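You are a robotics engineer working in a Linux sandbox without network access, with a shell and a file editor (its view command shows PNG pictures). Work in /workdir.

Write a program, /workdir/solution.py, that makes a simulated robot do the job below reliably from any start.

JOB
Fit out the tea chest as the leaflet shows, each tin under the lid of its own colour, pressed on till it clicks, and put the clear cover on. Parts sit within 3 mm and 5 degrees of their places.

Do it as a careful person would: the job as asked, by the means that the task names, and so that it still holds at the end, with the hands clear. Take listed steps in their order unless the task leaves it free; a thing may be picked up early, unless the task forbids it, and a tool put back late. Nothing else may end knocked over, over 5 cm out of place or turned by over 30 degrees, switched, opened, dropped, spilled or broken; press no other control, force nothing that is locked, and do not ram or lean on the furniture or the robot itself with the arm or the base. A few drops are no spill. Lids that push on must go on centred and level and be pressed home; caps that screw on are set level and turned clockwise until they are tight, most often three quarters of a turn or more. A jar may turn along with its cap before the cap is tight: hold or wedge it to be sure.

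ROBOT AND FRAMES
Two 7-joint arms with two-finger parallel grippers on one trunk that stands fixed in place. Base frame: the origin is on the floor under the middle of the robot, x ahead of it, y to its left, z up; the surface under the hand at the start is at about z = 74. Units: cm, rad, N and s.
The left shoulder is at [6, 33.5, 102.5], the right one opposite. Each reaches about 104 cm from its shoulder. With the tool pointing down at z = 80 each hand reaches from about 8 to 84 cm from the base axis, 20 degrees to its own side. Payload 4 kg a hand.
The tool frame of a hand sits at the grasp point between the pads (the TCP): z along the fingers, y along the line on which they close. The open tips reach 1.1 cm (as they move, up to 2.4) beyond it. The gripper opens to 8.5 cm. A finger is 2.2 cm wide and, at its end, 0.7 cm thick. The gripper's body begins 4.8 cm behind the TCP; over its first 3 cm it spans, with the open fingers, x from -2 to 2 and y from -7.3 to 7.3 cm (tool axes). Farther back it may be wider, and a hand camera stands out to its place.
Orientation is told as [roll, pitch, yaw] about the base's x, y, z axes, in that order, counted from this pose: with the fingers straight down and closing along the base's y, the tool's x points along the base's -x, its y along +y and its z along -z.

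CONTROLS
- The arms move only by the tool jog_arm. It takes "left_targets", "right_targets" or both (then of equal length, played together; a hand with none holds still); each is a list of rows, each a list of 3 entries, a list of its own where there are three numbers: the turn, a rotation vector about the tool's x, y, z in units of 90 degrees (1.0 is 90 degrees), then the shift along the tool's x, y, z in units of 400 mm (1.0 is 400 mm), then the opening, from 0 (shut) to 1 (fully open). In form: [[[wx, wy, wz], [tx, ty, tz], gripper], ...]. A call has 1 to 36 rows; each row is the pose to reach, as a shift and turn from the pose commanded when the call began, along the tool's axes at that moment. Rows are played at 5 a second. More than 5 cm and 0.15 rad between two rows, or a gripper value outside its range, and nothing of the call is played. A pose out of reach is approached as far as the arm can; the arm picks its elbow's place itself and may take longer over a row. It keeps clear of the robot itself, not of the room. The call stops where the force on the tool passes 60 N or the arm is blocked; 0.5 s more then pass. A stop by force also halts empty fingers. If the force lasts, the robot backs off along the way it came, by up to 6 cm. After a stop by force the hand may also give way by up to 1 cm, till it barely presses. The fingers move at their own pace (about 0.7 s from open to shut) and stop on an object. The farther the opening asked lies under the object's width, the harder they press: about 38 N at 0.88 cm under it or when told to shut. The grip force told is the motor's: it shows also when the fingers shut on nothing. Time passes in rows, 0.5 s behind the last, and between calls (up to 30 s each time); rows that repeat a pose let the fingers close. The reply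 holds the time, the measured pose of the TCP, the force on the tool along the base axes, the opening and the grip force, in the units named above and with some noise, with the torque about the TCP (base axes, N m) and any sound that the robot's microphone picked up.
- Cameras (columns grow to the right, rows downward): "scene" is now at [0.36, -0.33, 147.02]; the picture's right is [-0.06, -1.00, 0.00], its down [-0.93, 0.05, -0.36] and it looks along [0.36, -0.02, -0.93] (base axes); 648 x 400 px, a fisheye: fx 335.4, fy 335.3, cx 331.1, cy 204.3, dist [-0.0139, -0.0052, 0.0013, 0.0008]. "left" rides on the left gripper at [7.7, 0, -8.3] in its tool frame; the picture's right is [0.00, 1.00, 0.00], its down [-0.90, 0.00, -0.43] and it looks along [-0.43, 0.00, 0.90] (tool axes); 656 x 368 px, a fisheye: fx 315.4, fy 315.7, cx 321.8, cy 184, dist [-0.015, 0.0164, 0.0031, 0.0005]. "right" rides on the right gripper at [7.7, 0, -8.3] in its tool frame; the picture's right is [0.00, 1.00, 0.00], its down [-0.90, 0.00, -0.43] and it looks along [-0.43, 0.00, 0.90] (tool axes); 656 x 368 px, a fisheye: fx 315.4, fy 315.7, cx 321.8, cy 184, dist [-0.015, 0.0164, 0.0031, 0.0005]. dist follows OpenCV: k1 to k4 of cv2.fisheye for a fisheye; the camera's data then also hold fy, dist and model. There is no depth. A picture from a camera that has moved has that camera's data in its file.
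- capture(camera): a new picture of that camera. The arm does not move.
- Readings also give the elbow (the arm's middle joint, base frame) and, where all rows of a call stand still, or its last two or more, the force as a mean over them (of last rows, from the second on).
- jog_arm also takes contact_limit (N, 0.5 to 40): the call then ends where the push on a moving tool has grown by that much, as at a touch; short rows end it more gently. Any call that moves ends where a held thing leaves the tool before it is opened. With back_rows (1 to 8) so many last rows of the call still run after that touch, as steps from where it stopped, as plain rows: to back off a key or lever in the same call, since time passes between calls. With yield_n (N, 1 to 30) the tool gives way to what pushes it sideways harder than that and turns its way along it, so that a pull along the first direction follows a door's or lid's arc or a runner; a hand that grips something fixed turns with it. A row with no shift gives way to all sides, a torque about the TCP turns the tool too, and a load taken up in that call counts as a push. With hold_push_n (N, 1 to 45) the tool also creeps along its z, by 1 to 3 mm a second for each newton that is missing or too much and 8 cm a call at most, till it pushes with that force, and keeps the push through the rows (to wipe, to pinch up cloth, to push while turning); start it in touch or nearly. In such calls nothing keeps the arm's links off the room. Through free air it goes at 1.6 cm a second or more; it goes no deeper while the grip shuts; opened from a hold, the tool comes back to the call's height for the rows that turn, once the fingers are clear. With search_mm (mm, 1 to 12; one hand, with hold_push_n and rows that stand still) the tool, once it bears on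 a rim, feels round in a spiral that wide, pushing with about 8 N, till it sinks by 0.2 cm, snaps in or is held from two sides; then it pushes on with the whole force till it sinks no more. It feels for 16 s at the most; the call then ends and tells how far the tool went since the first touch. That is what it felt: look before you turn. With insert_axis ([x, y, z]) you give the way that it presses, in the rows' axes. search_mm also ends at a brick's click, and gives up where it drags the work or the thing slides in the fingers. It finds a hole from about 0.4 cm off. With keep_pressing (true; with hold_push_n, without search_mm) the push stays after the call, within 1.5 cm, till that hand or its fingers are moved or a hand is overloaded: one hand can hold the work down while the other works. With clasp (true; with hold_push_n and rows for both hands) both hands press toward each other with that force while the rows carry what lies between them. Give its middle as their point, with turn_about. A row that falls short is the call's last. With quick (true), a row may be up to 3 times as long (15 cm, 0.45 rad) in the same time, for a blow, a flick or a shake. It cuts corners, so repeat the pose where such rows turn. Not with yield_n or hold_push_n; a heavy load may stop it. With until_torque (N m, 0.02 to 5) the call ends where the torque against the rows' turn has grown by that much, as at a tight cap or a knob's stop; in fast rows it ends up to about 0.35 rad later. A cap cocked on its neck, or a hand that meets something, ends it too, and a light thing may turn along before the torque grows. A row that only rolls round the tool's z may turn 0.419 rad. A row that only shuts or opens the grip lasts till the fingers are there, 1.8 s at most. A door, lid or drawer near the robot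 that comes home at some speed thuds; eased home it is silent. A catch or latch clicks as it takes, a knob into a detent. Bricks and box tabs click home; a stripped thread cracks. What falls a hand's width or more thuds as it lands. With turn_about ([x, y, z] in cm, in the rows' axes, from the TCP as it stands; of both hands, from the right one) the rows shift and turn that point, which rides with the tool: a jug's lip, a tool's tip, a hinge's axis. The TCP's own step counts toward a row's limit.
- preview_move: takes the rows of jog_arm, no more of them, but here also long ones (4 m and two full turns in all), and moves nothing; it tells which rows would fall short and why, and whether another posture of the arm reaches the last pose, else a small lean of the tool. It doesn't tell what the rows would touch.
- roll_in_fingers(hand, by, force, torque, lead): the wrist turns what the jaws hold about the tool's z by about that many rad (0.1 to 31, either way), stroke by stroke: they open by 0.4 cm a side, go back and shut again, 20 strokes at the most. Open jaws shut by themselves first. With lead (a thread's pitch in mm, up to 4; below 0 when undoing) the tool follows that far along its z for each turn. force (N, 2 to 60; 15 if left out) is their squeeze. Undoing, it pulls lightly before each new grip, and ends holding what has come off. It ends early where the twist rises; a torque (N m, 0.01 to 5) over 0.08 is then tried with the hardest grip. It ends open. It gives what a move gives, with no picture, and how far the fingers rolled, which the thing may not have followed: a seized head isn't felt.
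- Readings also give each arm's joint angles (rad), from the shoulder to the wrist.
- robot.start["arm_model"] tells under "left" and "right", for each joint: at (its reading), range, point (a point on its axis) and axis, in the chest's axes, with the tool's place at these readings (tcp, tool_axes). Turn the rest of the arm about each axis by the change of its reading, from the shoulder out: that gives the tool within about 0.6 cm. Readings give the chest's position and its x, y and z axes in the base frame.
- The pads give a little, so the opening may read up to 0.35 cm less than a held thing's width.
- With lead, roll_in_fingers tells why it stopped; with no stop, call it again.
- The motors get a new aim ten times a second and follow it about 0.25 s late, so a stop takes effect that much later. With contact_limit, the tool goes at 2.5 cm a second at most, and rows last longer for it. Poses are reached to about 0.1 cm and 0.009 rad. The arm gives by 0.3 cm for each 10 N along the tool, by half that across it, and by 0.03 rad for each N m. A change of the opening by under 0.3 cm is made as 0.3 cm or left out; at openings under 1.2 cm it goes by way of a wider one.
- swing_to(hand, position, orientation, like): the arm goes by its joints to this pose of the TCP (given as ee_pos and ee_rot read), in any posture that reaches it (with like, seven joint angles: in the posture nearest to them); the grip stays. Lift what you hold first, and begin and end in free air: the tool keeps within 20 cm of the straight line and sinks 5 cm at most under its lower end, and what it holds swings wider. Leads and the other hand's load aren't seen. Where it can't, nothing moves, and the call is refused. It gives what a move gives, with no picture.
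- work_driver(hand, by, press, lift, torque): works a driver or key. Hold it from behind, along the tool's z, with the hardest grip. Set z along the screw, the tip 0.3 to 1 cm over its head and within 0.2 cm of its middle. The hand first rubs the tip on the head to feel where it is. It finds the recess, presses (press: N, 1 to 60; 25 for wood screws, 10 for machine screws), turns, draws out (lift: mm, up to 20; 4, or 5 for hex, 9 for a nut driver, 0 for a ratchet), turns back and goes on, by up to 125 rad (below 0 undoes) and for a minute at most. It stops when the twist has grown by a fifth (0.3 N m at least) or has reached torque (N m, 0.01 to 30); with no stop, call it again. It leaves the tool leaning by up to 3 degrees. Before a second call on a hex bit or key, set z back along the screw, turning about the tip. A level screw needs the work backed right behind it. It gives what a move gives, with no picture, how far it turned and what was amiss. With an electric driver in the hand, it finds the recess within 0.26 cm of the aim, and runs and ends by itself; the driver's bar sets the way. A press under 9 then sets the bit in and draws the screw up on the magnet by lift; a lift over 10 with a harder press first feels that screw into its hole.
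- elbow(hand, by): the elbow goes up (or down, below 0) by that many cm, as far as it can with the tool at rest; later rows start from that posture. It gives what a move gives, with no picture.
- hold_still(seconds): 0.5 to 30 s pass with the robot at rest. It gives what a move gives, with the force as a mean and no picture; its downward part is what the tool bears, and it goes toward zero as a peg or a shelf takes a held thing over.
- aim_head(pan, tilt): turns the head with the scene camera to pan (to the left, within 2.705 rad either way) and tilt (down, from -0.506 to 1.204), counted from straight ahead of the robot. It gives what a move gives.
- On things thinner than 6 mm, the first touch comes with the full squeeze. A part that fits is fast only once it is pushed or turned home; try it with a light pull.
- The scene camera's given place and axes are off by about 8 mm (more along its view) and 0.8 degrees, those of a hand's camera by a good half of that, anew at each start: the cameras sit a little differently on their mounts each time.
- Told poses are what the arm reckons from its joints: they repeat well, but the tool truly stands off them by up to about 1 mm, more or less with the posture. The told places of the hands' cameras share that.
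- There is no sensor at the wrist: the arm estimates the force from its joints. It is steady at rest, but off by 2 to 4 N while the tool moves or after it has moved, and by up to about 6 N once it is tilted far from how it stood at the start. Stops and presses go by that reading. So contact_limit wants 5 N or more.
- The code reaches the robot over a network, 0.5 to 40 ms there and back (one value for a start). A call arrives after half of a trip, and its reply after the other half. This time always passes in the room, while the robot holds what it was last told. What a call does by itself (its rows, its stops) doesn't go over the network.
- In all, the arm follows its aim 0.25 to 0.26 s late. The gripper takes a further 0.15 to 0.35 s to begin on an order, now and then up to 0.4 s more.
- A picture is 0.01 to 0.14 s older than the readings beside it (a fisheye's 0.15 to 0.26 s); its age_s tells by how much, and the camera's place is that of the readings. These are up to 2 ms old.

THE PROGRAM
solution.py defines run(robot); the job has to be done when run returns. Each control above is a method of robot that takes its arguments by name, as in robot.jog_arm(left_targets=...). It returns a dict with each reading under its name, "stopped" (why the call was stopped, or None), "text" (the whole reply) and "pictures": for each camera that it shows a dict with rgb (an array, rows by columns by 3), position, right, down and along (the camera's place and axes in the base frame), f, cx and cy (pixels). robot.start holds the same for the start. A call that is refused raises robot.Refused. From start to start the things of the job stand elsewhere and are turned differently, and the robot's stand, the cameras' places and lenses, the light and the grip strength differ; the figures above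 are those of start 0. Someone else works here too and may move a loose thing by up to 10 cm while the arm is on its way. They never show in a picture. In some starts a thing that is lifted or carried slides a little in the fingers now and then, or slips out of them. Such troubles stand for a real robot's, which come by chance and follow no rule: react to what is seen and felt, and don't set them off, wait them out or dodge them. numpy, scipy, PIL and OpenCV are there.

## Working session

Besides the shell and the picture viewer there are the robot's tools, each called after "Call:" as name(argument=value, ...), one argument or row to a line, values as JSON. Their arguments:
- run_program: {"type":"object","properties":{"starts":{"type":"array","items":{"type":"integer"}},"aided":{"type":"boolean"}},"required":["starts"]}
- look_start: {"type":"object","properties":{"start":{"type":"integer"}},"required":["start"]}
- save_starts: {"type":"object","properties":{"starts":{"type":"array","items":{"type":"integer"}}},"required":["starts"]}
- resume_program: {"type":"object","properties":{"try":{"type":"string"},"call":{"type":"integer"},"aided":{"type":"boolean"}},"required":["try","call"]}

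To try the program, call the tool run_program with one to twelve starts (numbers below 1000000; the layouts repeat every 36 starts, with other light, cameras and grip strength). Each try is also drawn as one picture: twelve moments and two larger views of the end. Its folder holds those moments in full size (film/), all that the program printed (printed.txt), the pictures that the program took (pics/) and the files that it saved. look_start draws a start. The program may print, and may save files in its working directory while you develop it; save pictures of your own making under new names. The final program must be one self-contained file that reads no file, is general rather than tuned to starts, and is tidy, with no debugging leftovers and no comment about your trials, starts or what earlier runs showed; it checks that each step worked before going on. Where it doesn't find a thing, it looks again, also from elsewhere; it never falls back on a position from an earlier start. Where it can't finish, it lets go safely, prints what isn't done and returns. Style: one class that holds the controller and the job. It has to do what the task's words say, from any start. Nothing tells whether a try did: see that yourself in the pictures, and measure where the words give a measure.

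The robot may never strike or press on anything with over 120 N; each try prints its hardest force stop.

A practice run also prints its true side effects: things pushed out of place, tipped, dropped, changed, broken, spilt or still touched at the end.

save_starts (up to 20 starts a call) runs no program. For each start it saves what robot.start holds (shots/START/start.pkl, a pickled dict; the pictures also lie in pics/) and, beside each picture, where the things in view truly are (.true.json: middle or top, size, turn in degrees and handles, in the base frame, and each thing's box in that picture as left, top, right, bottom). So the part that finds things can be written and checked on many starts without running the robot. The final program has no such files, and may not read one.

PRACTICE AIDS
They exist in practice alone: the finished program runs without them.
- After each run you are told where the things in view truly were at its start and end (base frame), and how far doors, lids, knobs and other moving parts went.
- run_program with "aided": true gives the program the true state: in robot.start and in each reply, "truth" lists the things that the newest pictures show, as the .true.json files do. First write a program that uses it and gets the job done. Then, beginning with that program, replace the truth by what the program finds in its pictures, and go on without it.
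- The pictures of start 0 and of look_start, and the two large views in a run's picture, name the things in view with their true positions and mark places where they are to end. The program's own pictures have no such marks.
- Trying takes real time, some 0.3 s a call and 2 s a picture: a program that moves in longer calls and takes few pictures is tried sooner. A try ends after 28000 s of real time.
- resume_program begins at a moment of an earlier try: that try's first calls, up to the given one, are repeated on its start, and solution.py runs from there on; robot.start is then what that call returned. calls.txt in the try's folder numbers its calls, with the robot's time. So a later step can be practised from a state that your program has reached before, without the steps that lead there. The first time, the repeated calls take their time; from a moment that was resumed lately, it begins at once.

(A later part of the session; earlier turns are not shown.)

View /tmp/a.png

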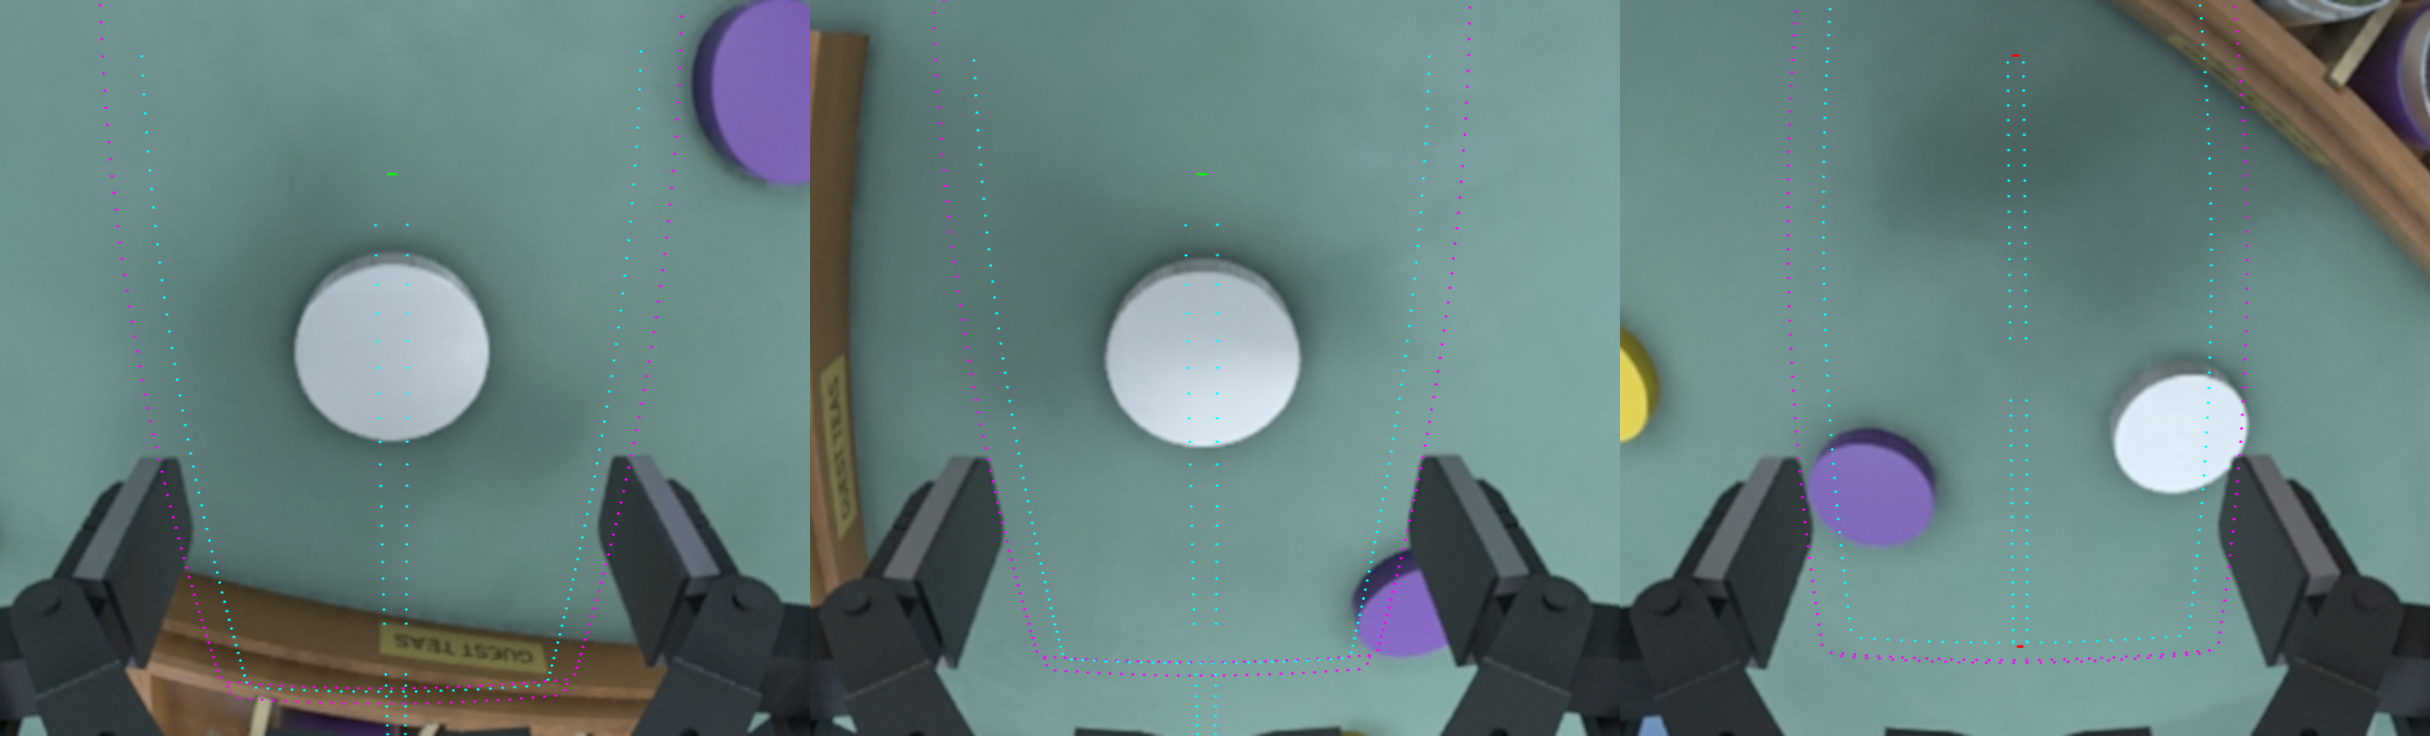

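```bash
cd /workdir && ls dev runs && wc -l dev/job.py
```

```text
dev:
a.png
b.png
ba.py
ba_x.pkl
base.py
ed.py
grid.py
hook.py
job.py
job_v1.py
job_v2.py
job_v3.py
mk.py
off.py
s.png
sheet.py
show.py
sum.sh
t1.py
t10.py
t11.py
t12.py
t13.py
t14.py
t15.py
t16.py
t17.py
t18.py
t19.py
t2.py
t20.py
t21.py
t3.py
t4.py
t5.py
t6.py
t7.py
t8.py
t9.py
vis.py
x1.py
x2.py
x3.py
x4.py
x5.py

runs:
002_start1
003_start0
004_start0
005_start0
005_start1
006_start0
007_start0
008_start1
008_start10
008_start11
008_start2
008_start3
008_start4
008_start5
008_start6
008_start7
008_start8
008_start9
009_start0
010_start0
011_start1
011_start2
011_start3
011_start4
011_start6
011_start9
012_start1
013_start1
013_start2
013_start4
014_start1
014_start2
014_start4
014_start5
014_start7
014_start9
015_start10
015_start3
015_start8
016_start0
016_start11
017_start0
017_start10
017_start11
017_start3
017_start6
017_start7
017_start8
018_start1
018_start3
1526 dev/job.py
```

```bash
cd /workdir && sed -n 1,520p dev/job.py
```

```text
"""Fit out the tea chest as its leaflet shows: dividers, tins, lids, scoop, cover.

Lengths are in cm, angles in rad. A pose is a 4x4 matrix. A part's frame has its origin in the
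middle of its underside, z up. The chest's x points to the scoop's bay and its y to the back row.
"""
import itertools
import re
from types import SimpleNamespace

import cv2
import numpy as np
from scipy.ndimage import gaussian_filter1d
from scipy.spatial.transform import Rotation

PI = np.pi
UP = np.array([0.0, 0.0, 1.0])
inv = np.linalg.inv
norm = np.linalg.norm

# The robot.
SIDE = {"left": 1, "right": -1}
TOOL_DOWN = np.diag([-1.0, 1.0, -1.0, 1.0])
UPPER_ARM, FOREARM, WRIST_LENGTH = 42.1, 31.4, 30.95
REACH_MIN, REACH_MAX = 25.5, 72.3
CAMERA_PLACE, CAMERA_TILT = (7.7, 0.0, -8.25), 0.445
TABLE = 74.0
TABLE_MIDDLE, TABLE_HALF = np.array([57.5, 0, TABLE]), (42.5, 65)
CLEAR, FAR = TABLE + 8.0, 200.0
ELBOW_UP = [0.0, 0.3, 0.0, 1.5, 0.0, 1.4, 0.0]

# The kit, as the leaflet shows it.
FLOOR, LEDGE, RIM = 0.75, 2.72, 4.2
BASE_HALF, LIP_HALF, INSIDE_HALF = (13.65, 8.05), (12.75, 7.13), (11.84, 6.24)
SLOTS = (-5.6, 0.9, 7.4)
LONG_PLACE, SCOOP_PLACE = -1.85, 10.15
CELLS = {"red": (-8.85, 3.25), "green": (-2.35, 3.25), "yellow": (4.15, 3.25),
         "blue": (-8.85, -3.25), "white": (-2.35, -3.25), "purple": (4.15, -3.25)}
HALF_LENGTH = {"short": 6.55, "long": 10.3}
RACK_ROWS, RACK_FLOOR = (-4.5, -1.5, 1.5, 4.5), 1.8
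LID_SEAT = 4.1
SCOOP_TILT = 0.29

# Solids of a thing: middle x, y, half length, half width, corner radius, bottom, top.
SOLIDS = {
    "short": [(0, 0, 6.55, 0.25, 0, 0, 3.4)],
    "long": [(0, 0, 10.3, 0.25, 0, 0, 3.4)],
    "tin": [(0, 0, 0, 0, 2.6, 0, 4.1), (0, 0, 0, 0, 2.45, 4.1, 5.2)],
    "lid": [(0, 0, 0, 0, 2.75, 0, 1.3)],
    "scoop": [(-1.4, 0, 3.6, 0.6, 0, 0, 1.6), (3.55, 0, 0, 0, 1.35, 0, 2.2)],
    "cover": [(0, 0, 3.0, 0.7, 0, 4.5, 6.0), (0, 0, 13.45, 7.85, 0, 0, 4.5)],
    "rack": [(0, 0, 5.8, 6.2, 0, 0, 1.8), (-4.9, 0, 0.8, 5.7, 0, 1.8, 2.8),
             (4.9, 0, 0.8, 5.7, 0, 1.8, 2.8)],
    "leaflet": [(0, 8.5 + d / 2, 21, 8.5 - d / 2, 0, 0, 1.75 * (d + 1)) for d in range(15)],
    "chest": [(0, 0, *BASE_HALF, 0, 0, FLOOR)] + [
        wall for (a, b), top in ((BASE_HALF, LEDGE), (LIP_HALF, RIM)) for s in (-1, 1) for wall in (
            (s * (a + INSIDE_HALF[0]) / 2, 0, (a - INSIDE_HALF[0]) / 2, b, 0, 0, top),
            (0, s * (b + INSIDE_HALF[1]) / 2, a, (b - INSIDE_HALF[1]) / 2, 0, 0, top))],
}
HAND_BODY = [(0, 0, 2, 7.3, 0, -7.8, -4.8), (0, 0, 0, 0, 4.5, -24, -7.8), (8.25, 0, 2.25, 5, 0, -12, -6)]
ROUND = ("tin", "lid")
# Narrow gaps that tell which way round a thing is: a point in each, and the direction across it.
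GAPS = {
    "chest": [(x, y, RIM, 1, 0, 0) for x in SLOTS for y in (-6.4, 6.4)] + [(-12.0, 0, RIM, 0, 1, 0)],
    "short": [(0, 0, z, 1, 0, 0) for z in (2.3, 2.7, 3.1)],
    "long": [(x - LONG_PLACE, 0, z, 1, 0, 0) for x in SLOTS for z in (0.3, 0.7, 1.1)],
}
# Width between the pads when held, the extra opening on the way in, and how deep a part goes in.
WIDTH = {"short": 0.5, "long": 0.5, "tin": 4.9, "lid": 5.5, "scoop": 1.2, "cover": 1.4}
GAP = {"short": 1.4, "long": 1.4, "tin": 2.0, "lid": 1.6, "scoop": 1.8, "cover": 2.0}
DEPTH = {"short": 3.45, "long": 3.45, "tin": 3.45, "lid": 1.1, "scoop": 3.45, "cover": 3.5}

# Colours in log units from the table's: red less green, blue less green, darkest, brightest.
COLOURS = [
    ("table", 0, 0, -0.7, 0.3), ("table", 0.09, 0.05, -0.1, 0.3),
    ("red", 1.3, 0.05, -1.0, 0), ("green", -0.42, -0.42, -1.0, 0),
    ("yellow", 0.4, -1.05, -0.5, 0.45), ("blue", -0.35, 0.62, -0.9, 0),
    ("purple", 0.56, 0.75, -0.8, 0.1), ("white", 0.25, 0.06, 0, 0.9),
    ("wood", 0.62, -0.32, -1.2, 0.1), ("wood", 0.78, -0.6, -1.7, -0.6),
    ("pale", 0.4, -0.22, -0.15, 0.7), ("tea", 0.43, 0.01, -0.85, -0.5),
    ("tea", 0.13, -0.31, -0.55, -0.25), ("brass", 0.2, -0.75, -1.1, -0.5),
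    ("brass", 0.7, -1.35, -1.4, -0.3), ("dark", 0.13, 0.09, -2.5, -0.9),
]
# Kinds of edge, told by what falls from its inner to its outer side.
REDNESS, BRIGHTNESS, DARKNESS, HUE, ANY = range(5)


class TeaChestJob:
    """Sees, plans and moves; holds all that is known of the things on the table."""

    def __init__(self, robot):
        self.robot = robot
        self.state = dict(robot.start)
        self.opening = {hand: 8.5 for hand in SIDE}
        self.held = {hand: None for hand in SIDE}
        self.searches = 0
        mount = np.eye(4)
        mount[:3, :3] = Rotation.from_euler("zy", [PI / 2, -CAMERA_TILT]).as_matrix()
        mount[:3, 3] = CAMERA_PLACE
        self.mount = {hand: mount for hand in SIDE}
        self.chest, self.rack, self.leaflet = (self.thing(k) for k in ("chest", "rack", "leaflet"))
        self.dividers = [self.thing("short", home=(x, 0, FLOOR, PI / 2)) for x in SLOTS]
        self.dividers.append(self.thing("long", home=(LONG_PLACE, 0, FLOOR)))
        self.tins = {c: self.thing("tin", c, (*at, FLOOR)) for c, at in CELLS.items()}
        self.lids = {c: self.thing("lid", c, (*at, FLOOR + LID_SEAT)) for c, at in CELLS.items()}
        self.scoop = self.thing("scoop", home=(SCOOP_PLACE, 0, FLOOR, PI / 2))
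        self.cover = self.thing("cover", home=(0, 0, LEDGE))
        self.parts = [*self.dividers, *self.tins.values(), *self.lids.values(),
                      self.scoop, self.cover]

    def thing(self, kind, colour=None, home=()):
        """A part's stage is ready (it stands upright), astray (it may lie anyhow), placed or done."""
        name = f"{kind} divider" if kind in HALF_LENGTH else f"{colour} {kind}" if colour else kind
        return SimpleNamespace(kind=kind, colour=colour, name=name, home=self.frame(*home), pose=None,
                               stage="ready", racked=kind in HALF_LENGTH, hand=None, grasp=None,
                               grip=None, clicked=False, jams=0, failed=[])

    # ---------------------------------------------------------------- geometry

    @staticmethod
    def frame(x=0.0, y=0.0, z=0.0, yaw=0.0, pitch=0.0, roll=0.0):
        pose = np.eye(4)
        pose[:3, :3] = Rotation.from_euler("xyz", [roll, pitch, yaw]).as_matrix()
        pose[:3, 3] = x, y, z
        return pose

    @staticmethod
    def figures(pose):
        """The x, y, z, yaw, pitch and roll that frame() makes this pose of."""
        return np.r_[pose[:3, 3], Rotation.from_matrix(pose[:3, :3]).as_euler("xyz")[::-1]]

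    @staticmethod
    def apply(pose, points):
        return np.asarray(points, float) @ pose[:3, :3].T + pose[:3, 3]

    def turned(self, pose, point, *angles):
        """The pose, turned about a point of its own by this yaw, pitch and roll."""
        return pose @ self.frame(*point, *angles) @ self.frame(*-np.asarray(point, float))

    def raised(self, pose, by):
        return self.frame(z=by) @ pose

    @staticmethod
    def tip(width):
        """How far the fingertips reach beyond the TCP at this opening."""
        return np.sqrt(5.71 ** 2 - (width / 2 - 0.55) ** 2) - 3.26

    def hand_solids(self, width):
        """The fingers and their links, in the tool's frame."""
        tip, half = self.tip(width), width / 2
        return [solid for s in (-1, 1) for solid in (
            (0, s * (half + 0.35), 1.25, 0.45, 0, tip - 4, tip + 0.1),
            (0, s * (half + 1.0), 0.9, 0.45, 0, tip - 4, tip - 0.9),
            (0, s * (half + 2.2), 2.1, 2.3, 0, -8, tip - 3.3))]

    def hand_points(self, width):
        """Outer points of the hand and its camera, in the tool's frame."""
        tip, half = self.tip(width), width / 2
        fingers = [(x, s * (half + y), tip - back) for x in np.linspace(-1.1, 1.1, 5) for s in (-1, 1)
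                   for back, thick in ((0, 0.7), (0.6, 0.9), (1.2, 1.3), (2.1, 1.7), (3, 2.2))
                   for y in (0, thick)]
        rows = [(0, 2, half + 3.3, tip - 4.2), (0, 2, 7.3, -4.8), (0, 2, 7.3, -7.8),
                *((0, 4.5, 4.5, z) for z in (-9, -12.5, -16, -20)),
                *((8.25, 2.25, 5, z) for z in (-6, -9, -12))]
        body = [(x + i * a, j * b, z) for x, a, b, z in rows for i in (-1, 0, 1) for j in (-1, 0, 1)
                if j or z < -4.5]
        return np.array(fingers + body)

    @staticmethod
    def skin(solids, spacing):
        """Points spread over the faces of solids: place, outward normal, area, number of the solid."""
        def steps(half):
            count = int(np.ceil(2 * half / spacing))
            return ((np.arange(count) + 0.5) * 2 / count - 1) * half, 2 * half / count

        rows = []
        for number, (x, y, a, b, radius, low, high) in enumerate(solids):
            middle, size = np.array([x, y, (low + high) / 2]), (a + radius, b + radius, (high - low) / 2)
            for axis in (2,) if radius else (0, 1, 2):
                (us, du), (vs, dv) = steps(size[axis - 2]), steps(size[axis - 1])
                normal, first, second = np.roll(np.eye(3), -axis, 0)
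                rows += [(*(middle + s * size[axis] * normal + u * first + v * second), *(s * normal),
                          du * dv, number) for s in (-1, 1) for u in us for v in vs
                         if not radius or np.hypot(u, v) < radius]
            if radius:
                (arcs, du), (zs, dv) = steps(PI * radius), steps(size[2])
                normals = [np.array([np.cos(t), np.sin(t), 0]) for t in arcs / radius]
                rows += [(*(middle + radius * n + z * UP), *n, du * dv, number) for n in normals for z in zs]
        return np.array(rows)

    @staticmethod
    def opaque(thing):
        """The solids of a thing that show in a picture; of the cover that is only the handle."""
        return SOLIDS[thing.kind][:1] if thing.kind == "cover" else SOLIDS[thing.kind]

    def middle(self, thing):
        """The middle of what shows of a thing, in its own frame."""
        return np.array([0, 0, (self.opaque(thing)[0][5] + self.opaque(thing)[-1][6]) / 2])

    def known(self, but):
        """All other things whose place is known."""
        things = self.chest, self.rack, self.leaflet, *self.parts
        return [thing for thing in things if thing.pose is not None and thing is not but]

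    def scenery(self, but):
        return [(thing.pose, SOLIDS[thing.kind]) for thing in self.known(but)]

    def clearance(self, points, scenery):
        """Each point's distance from the nearest solid."""
        least = np.full(points.shape[:-1], 99.0)
        for pose, solids in scenery:
            p = self.apply(inv(pose), points)
            for x, y, a, b, radius, low, high in solids:
                d = np.abs(p[..., :2] - (x, y)) - (a, b)
                side = norm(np.maximum(d, 0), axis=-1) + np.minimum(d.max(-1), 0) - radius
                over = np.maximum(p[..., 2] - high, low - p[..., 2])
                outside = np.hypot(np.maximum(side, 0), np.maximum(over, 0))
                least = np.minimum(least, outside + np.minimum(np.maximum(side, over), 0))
        return least

    def sight(self, eye, points, scenery):
        """What share of the way from the eye to each point is free of solids."""
        free = np.ones(len(points))
        for pose, solids in scenery:
            back = inv(pose)
            origin = self.apply(back, eye)
            ray = self.apply(back, points) - origin
            ray[np.abs(ray) < 1e-9] = 1e-9
            for x, y, a, b, radius, low, high in solids:
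                near = (np.array([x - a - radius, y - b - radius, low]) - origin) / ray
                far = (np.array([x + a + radius, y + b + radius, high]) - origin) / ray
                enter = np.maximum(np.minimum(near, far).max(1), 0)
                leave = np.minimum(np.maximum(near, far).min(1), 1)
                if radius:
                    offset, flat = origin[:2] - (x, y), (ray[:, :2] ** 2).sum(1)
                    middle = -(ray[:, :2] @ offset) / flat
                    half = np.sqrt(np.maximum(middle ** 2 - (offset @ offset - radius ** 2) / flat, 0))
                    enter, leave = np.maximum(enter, middle - half), np.minimum(leave, middle + half)
                free = np.minimum(free, np.where((leave - enter) * norm(ray, axis=1) > 0.03, enter, 1))
        return free

    def hidden(self, eye, points, scenery):
        return self.sight(eye, points, scenery) < 1

    # ---------------------------------------------------------------- pictures

    def look(self, camera):
        """A new picture with what is needed to measure in it."""
        return self.view_of(camera, self.robot.capture(camera=camera)["pictures"][camera])

    def view_of(self, camera, picture):
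        view = SimpleNamespace(camera=camera, lens=picture, rgb=picture["rgb"].astype(np.float32),
                               shares=None, fingers=[])
        if camera == "scene":
            view.pose = np.eye(4)
            view.pose[:3] = np.column_stack([picture[k] for k in ("right", "down", "along", "position")])
        else:
            view.tool = self.tool(camera)
            view.pose = view.tool @ self.mount[camera]
            view.fingers = [(view.tool, self.hand_solids(self.state[camera + "_width"]))]
        return view

    @staticmethod
    def project(view, points, pose=None):
        pose = view.pose if pose is None else pose
        q = (points - pose[:3, 3]) @ pose[:3, :3]
        radius = np.hypot(q[..., 0], q[..., 1]) + 1e-9
        angle = np.arctan2(radius, q[..., 2])
        lens = view.lens
        scale = angle * np.polyval([*lens["dist"][::-1], 1], angle ** 2) / radius
        return np.stack([lens["cx"] + lens["f"] * scale * q[..., 0],
                         lens["cy"] + lens["fy"] * scale * q[..., 1]], -1)

    @staticmethod
    def inside(view, pixels, margin):
        height, width = view.rgb.shape[:2]
        offset = np.abs(pixels - (width / 2, height / 2))
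        return ((offset < (width / 2 - margin, height / 2 - margin)).all(-1)
                & (norm(offset, axis=-1) < 0.5 * width))

    @staticmethod
    def sample(image, pixels):
        flat = pixels.reshape(len(pixels), -1, 2).astype(np.float32)
        values = cv2.remap(image, flat[..., 0], flat[..., 1], cv2.INTER_CUBIC,
                           borderMode=cv2.BORDER_REPLICATE)
        return values.reshape(pixels.shape[:-1] + image.shape[2:])

    def colour_shares(self, view):
        """For each colour a picture of how well the pixels match it, balanced on the table."""
        if view.shares is None:
            log = np.log(cv2.GaussianBlur(view.rgb, (0, 0), 0.7) + 6)
            red, blue, light = log[..., 0] - log[..., 1], log[..., 2] - log[..., 1], log.mean(2)
            table = (-0.31, -0.04, np.log(95))
            for radius in (0.16, 0.1, 0.07):
                on = (np.hypot(red - table[0], 1.3 * (blue - table[1])) < radius) & (light > 3.8)
                if on.sum() > 1000:
                    table = [np.median(channel[on]) for channel in (red, blue, light)]
            red, blue, light = red - table[0], blue - table[1], light - table[2]
            likeness = {}
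            for name, r, b, darkest, brightest in COLOURS:
                spread = 0.06 + 0.15 * np.hypot(r, b)
                miss = ((red - r) ** 2 + (blue - b) ** 2) / spread ** 2
                miss += ((light - np.clip(light, darkest, brightest)) / 0.15) ** 2
                likeness[name] = np.maximum(likeness.get(name, 0), np.exp(-miss / 2))
            total = sum(likeness.values()) + 1e-3
            view.shares = {name: (v / total).astype(np.float32) for name, v in likeness.items()}
        return view.shares

    # ---------------------------------------------------------------- finding things by colour

    def marks(self, thing):
        """Groups of points on and round a thing, each with the colours to be seen there.

        The x axis of a round thing is taken to point at the camera.
        """
        def grid(xs, ys, zs):
            return np.array([(x, y, z) for x in xs for y in ys for z in zs], float)

        def ring(radius, z, span=PI, x=0.0, n=12):
            a = (np.arange(n) + 0.5) / n * 2 * span - span
            return np.column_stack([x + radius * np.cos(a), radius * np.sin(a), np.full(n, z)])

        def border(a, b, z, n=5):
            steps = np.linspace(-0.85, 0.85, n)
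            return np.r_[grid(a * steps, (-b, b), [z]), grid((-a, a), b * steps, [z])]

        if thing.kind == "tin":
            return [(np.r_[ring(1.9, 5.1), ring(0.8, 5.1, n=3)], ["tea"]),
                    (np.vstack([ring(2.6, z, 1.0, n=5) for z in (0.6, 2.0, 3.4)]), [thing.colour]),
                    (ring(3.5, 0, 1.6, n=8), ["table", "wood", "pale"])]
        if thing.kind == "lid":
            return [(np.r_[ring(2.3, 1.3), ring(1.0, 1.3, n=4)], [thing.colour]),
                    (ring(3.8, 0.6), ["table", "wood", "pale", "tea"])]
        if thing.kind == "scoop":
            return [(grid(np.linspace(-4.4, 1.2, 6), (-0.25, 0.25), [1.1]), ["wood"]),
                    (ring(0.8, 1.6, x=3.55, n=8), ["brass", "yellow"]),
                    (np.r_[grid((-4, -2, 0), (-1.9, 1.9), [0.8]), grid((-6.2, 6.4), [0], [0.9])],
                     ["table"])]
        if thing.kind == "cover":
            return [(grid(np.linspace(-2.5, 2.5, 6), (-0.3, 0.3), [5.4]), ["wood"]),
                    (border(4.3, 2.0, 5.2, 3), ["table", "white"]),
                    (grid((-4.3, 4.3), (-0.4, 0.4), [5.2]), ["table", "white"])]
        if thing.kind == "chest":
            return [(np.r_[border(12.3, 6.7, RIM, 7), border(13.0, 7.4, 1.0, 7)], ["wood"]),
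                    (np.r_[border(15.2, 9.6, 0), border(14.4, 8.8, RIM)], ["table"])]
        if thing.kind == "leaflet":
            across, slope = np.linspace(-19, 19, 9), np.linspace(0.8, 3, 3)
            return [(grid(across, [0.3], [0.5]), ["white"]), (grid(across, [-0.7], [0]), ["table"]),
                    (np.vstack([grid((-20.4, 20.4), [d], [1.73 * d]) for d in slope]), ["white"]),
                    (np.vstack([grid((-21.8, 21.8), [d], [1.73 * d]) for d in slope]), ["table"])]
        racked = [(HALF_LENGTH[d.kind], y) for d, y in zip(self.dividers, RACK_ROWS) if d.racked]
        return [(np.vstack([grid(np.array([-0.93, -0.6, -0.25, 0.25, 0.6, 0.93]) * half, [y], [5.1])
                            for half, y in racked]), ["pale"]),
                (grid((-9.5, -8, 8, 9.5), [RACK_ROWS[-1]], (3.9, 4.9)), ["pale"]),
                (border(5.0, 5.4, 1.2, 3), ["wood", "pale"]),
                (np.r_[grid((-8.2, 8.2), RACK_ROWS[:2], [3.5]), grid((-4, 0, 4), [-8.3], [1.5]),
                       grid((-11.6, 11.6), [RACK_ROWS[-1]], [4.2])], ["table"])]

    def match(self, view, marks, places, height):
        """How well the colours fit with the thing at each of these x, y and yaw: 0 to 1."""
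        shares = self.colour_shares(view)
        turn = np.exp(1j * places[:, 2:])
        score = np.ones(len(places))
        for points, names in marks:
            flat = places[:, :1] + 1j * places[:, 1:2] + turn * (points[:, 0] + 1j * points[:, 1])
            world = np.stack([flat.real, flat.imag, np.broadcast_to(points[:, 2] + height, flat.shape)], -1)
            pixels = self.project(view, world)
            seen = self.inside(view, pixels, 2)
            seen &= ~self.hidden(view.pose[:3, 3], world.reshape(-1, 3), view.fingers).reshape(seen.shape)
            values = np.clip(self.sample(sum(shares[n] for n in names), pixels), 0, 1)
            score *= (values * seen).sum(1) / np.maximum(seen.sum(1), 0.6 * len(points))
        return score ** (1 / len(marks))

    @staticmethod
    def spots(near, within, step):
        """A grid of x and y over the table; with `near`, over the part of it round that point."""
        axes = [np.arange(middle - half, middle + half, step) for middle, half in zip(TABLE_MIDDLE, TABLE_HALF)]
        spots = np.stack(np.meshgrid(*axes), -1).reshape(-1, 2)
        if near is None:
            return spots
        distance = np.abs(spots - near[:2]).max(1)
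        return spots[distance < distance.min() + within]

    def search(self, view, thing, near=None, within=13.0, height=TABLE):
        """The pose at which the thing's colours fit the picture best, and how well."""
        marks, eye = self.marks(thing), view.pose[:3, 3]
        is_round = thing.kind in ROUND
        step = 1.5 if thing.kind in ("chest", "leaflet") else 0.8
        spots = self.spots(near, within, step)
        yaws = np.arange(1 if is_round else 36) * PI / 18
        if thing.kind == "leaflet":
            yaws = np.linspace(-0.3, 0.3, 7) - PI / 2

        def rate(places, groups):
            if is_round:
                places[:, 2] = np.arctan2(eye[1] - places[:, 1], eye[0] - places[:, 0])
            return np.concatenate([self.match(view, groups, places[i:i + 20000], height)
                                   for i in range(0, len(places), 20000)])

        if thing.kind in ("rack", "scoop", "cover"):
            wooden = [(t.pose, SOLIDS[t.kind]) for t in (self.chest, self.rack, self.scoop)
                      if t.pose is not None and t is not thing]
            room = self.clearance(np.insert(spots, 2, height + 0.3, axis=1), wooden)
            spots = spots[room > {"scoop": 0, "rack": 3, "cover": 5.5}[thing.kind]]
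        if thing is not self.leaflet and self.leaflet.pose is not None:
            across, behind, _ = self.apply(inv(self.leaflet.pose), np.insert(spots, 2, height, axis=1)).T
            spots = spots[(np.abs(across) > 21) | (behind < 0)]
        points, names = marks[0]
        seeds = np.column_stack([spots, np.zeros(len(spots))])
        if thing.kind not in ("chest", "leaflet"):
            middle = np.array([(x, y, points[0, 2]) for x in (-1, 0, 1) for y in (-1, 0, 1)])
            spots = spots[np.argsort(-rate(seeds, [(middle, names)]))[:2500]]
        places = np.array([(*spot, yaw) for spot in spots for yaw in yaws])
        places = places[np.argsort(-rate(places, [(points[::3], names)]))[:6000]]
        best = places[np.argsort(-rate(places, marks))[:6]]
        steps = np.array([(x, y, t) for x in (-1, 0, 1) for y in (-1, 0, 1) for t in (-1, 0, 1)])
        for size in (0.6, 0.4, 0.3, 0.15):
            places = (best[:, None] + steps * size * (step, step, 0.15)).reshape(-1, 3)
            scores = rate(places, marks).reshape(len(best), -1)
            best = places.reshape(len(best), -1, 3)[np.arange(len(best)), scores.argmax(1)]
        x, y, yaw = best[scores.max(1).argmax()]
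        return self.frame(x, y, height, yaw), scores.max()

    # ---------------------------------------------------------------- finding a part that has fallen

    @staticmethod
    def paints(thing):
        """The colours of a thing's first solid, and of its second one where they differ."""
        return {"tin": [[thing.colour], ["tea"]], "lid": [[thing.colour]],
                "short": [["pale", "wood"]], "long": [["pale", "wood"]],
                "scoop": [["wood"], ["brass", "yellow"]],
                "leaflet": [[colour[0] for colour in COLOURS]]}.get(thing.kind, [["wood"]])

    def depths(self, view, scenery):
        """A picture of how far these solids are from the camera, up to FAR."""
        height, width = view.rgb.shape[:2]
        lens = view.lens
        pixels = np.dstack(np.meshgrid(range(0, width, 2), range(0, height, 2))).reshape(-1, 2) + 0.5
        flat = (pixels - (lens["cx"], lens["cy"])) / (lens["f"], lens["fy"])
        radius = norm(flat, axis=1, keepdims=True) + 1e-9
        angle = radius / np.polyval([*lens["dist"][::-1], 1], radius ** 2)
        ends = self.apply(view.pose, FAR * np.c_[flat / radius * np.sin(angle), np.cos(angle)])
        depths = FAR * self.sight(view.pose[:3, 3], ends, scenery).reshape(height // 2, -1)
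        return cv2.resize(depths, (width, height), interpolation=cv2.INTER_NEAREST)

    def evidence(self, view, part):
        """How far each pixel speaks for each of the part's paints, and the depth of known things.

        A colour says nothing where a known thing has it too.
        """
        shares = self.colour_shares(view)
        others = [(sum(self.paints(t), []), self.depths(view, [(t.pose, self.opaque(t))]))
                  for t in self.known(part)]
        others.append((list(shares), self.depths(view, view.fingers)))
        nearest = np.min([depths for _, depths in others], 0)
        maps = []
        for names in self.paints(part):
            telling = 0
            for name in names:
                alike = np.any([depths < np.minimum(nearest + 0.1, FAR)
                                for paints, depths in others if name in paints], 0)
                telling += shares[name] * (1 - cv2.dilate(alike.astype(np.uint8), np.ones((7, 7))))
            maps.append(telling ** 2 - 0.4 * (1 - sum(shares[name] for name in names)))
        return np.dstack(maps), nearest

    def agreement(self, clues, skin, turns, places, blur):
        """For a skin at each of these turns and places: the area that fits the pictures, and all its area in them."""
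        world = np.einsum("nij,pj->npi", turns, skin[:, :3]) + places[:, None]
        normals = np.einsum("nij,pj->npi", turns, skin[:, 3:6])
        fitting, whole = 0, 1e-6
        for view, maps, depths in clues:
            rays = view.pose[:3, 3] - world
            distances = norm(rays, axis=-1)
            pixels = self.project(view, world)
            areas = skin[:, 6] * np.maximum((normals * rays).sum(-1) / distances, 0)
            at = tuple(np.clip(np.round(pixels[..., ::-1]), 0, np.array(depths.shape) - 1).astype(int).T)
            seen = self.inside(view, pixels, 2) & (distances < depths[at].T + 0.5)
            blurred = cv2.GaussianBlur(maps, (0, 0), blur * view.lens["f"] / np.median(distances))
            values = np.atleast_3d(blurred)[(*at, skin[:, 7:].astype(int))].T
            fitting, whole = fitting + (areas * seen * values).sum(1), whole + areas.sum(1)
        return fitting - whole * np.maximum(TABLE - world[..., 2].min(1), 0) / 2, whole

    def search_fallen(self, views, part, near=None, within=20.0):
        """The pose, in any attitude, at which the part's colours fit the pictures best, and how well."""
        solids, middle = self.opaque(part), self.middle(part)
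        skin = self.skin(solids, 0.45)
        skin = skin[self.clearance(skin[:, :3] + 0.05 * skin[:, 3:6], [(np.eye(4), solids)]) > 0]
        if part.kind == "tin":
            skin = skin[(skin[:, 7] == 0) | (skin[:, 5] > 0)]
        skin[:, :3] -= middle
        squares = np.abs(skin[:, :3]).max(0) ** 2
        levers = np.sqrt(squares.sum() - squares)
        clues = [(view, *self.evidence(view, part)) for view in views]

        spots = np.vstack([np.insert(self.spots(near, within, 1.0), 2, TABLE + z, axis=1)
                           for z in np.arange(0.5, middle[2] + 7)])
        specks = np.array([(0, 0, 0, *UP, 1, paint) for paint in range(len(self.paints(part)))])
        likely = self.agreement([(view, maps.clip(0), depths) for view, maps, depths in clues], specks,
                                np.tile(np.eye(3), (len(spots), 1, 1)), spots, 0.8)[0]
        spots = spots[np.argsort(-likely)[:300]]
        random = np.random.default_rng(self.searches)
        self.searches += 1
        turns = Rotation.random(6000, random_state=random)
        places, kin = spots[random.integers(len(spots), size=6000)], 1
        for size, keep in zip(np.geomspace(1.5, 0.08, 30), np.geomspace(80, 4, 30).astype(int)):
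            some = random.permutation(skin)[:int(120 / min(size, 1))]
            fitting, whole = self.agreement(clues, some, turns.as_matrix(), places, max(0.4 * size, 0.12))
            scores = fitting - 0.2 * whole
            best = scores.reshape(-1, kin).argmax(1) + np.arange(0, len(scores), kin)
            best, kin = best[np.argsort(-scores[best])[:keep]], 30
            nudges = random.normal(size=(keep * kin, 6)) * size * random.random((keep * kin, 1))
            nudges[::kin] = 0
            turns = turns[best.repeat(kin)] * Rotation.from_rotvec(nudges[:, 3:] / levers)
            places = places[best.repeat(kin)] + nudges[:, :3]
        pose = self.frame(*places[0])
        pose[:3, :3] = turns[0].as_matrix()
        return pose @ self.frame(*-middle), fitting[best[0]] / whole[best[0]]

    def lights(self, views, thing, points):
        """For each view the log of the red light at these points, and which of them it shows."""
        others = [(t.pose, self.opaque(t)) for t in self.known(thing)]
```

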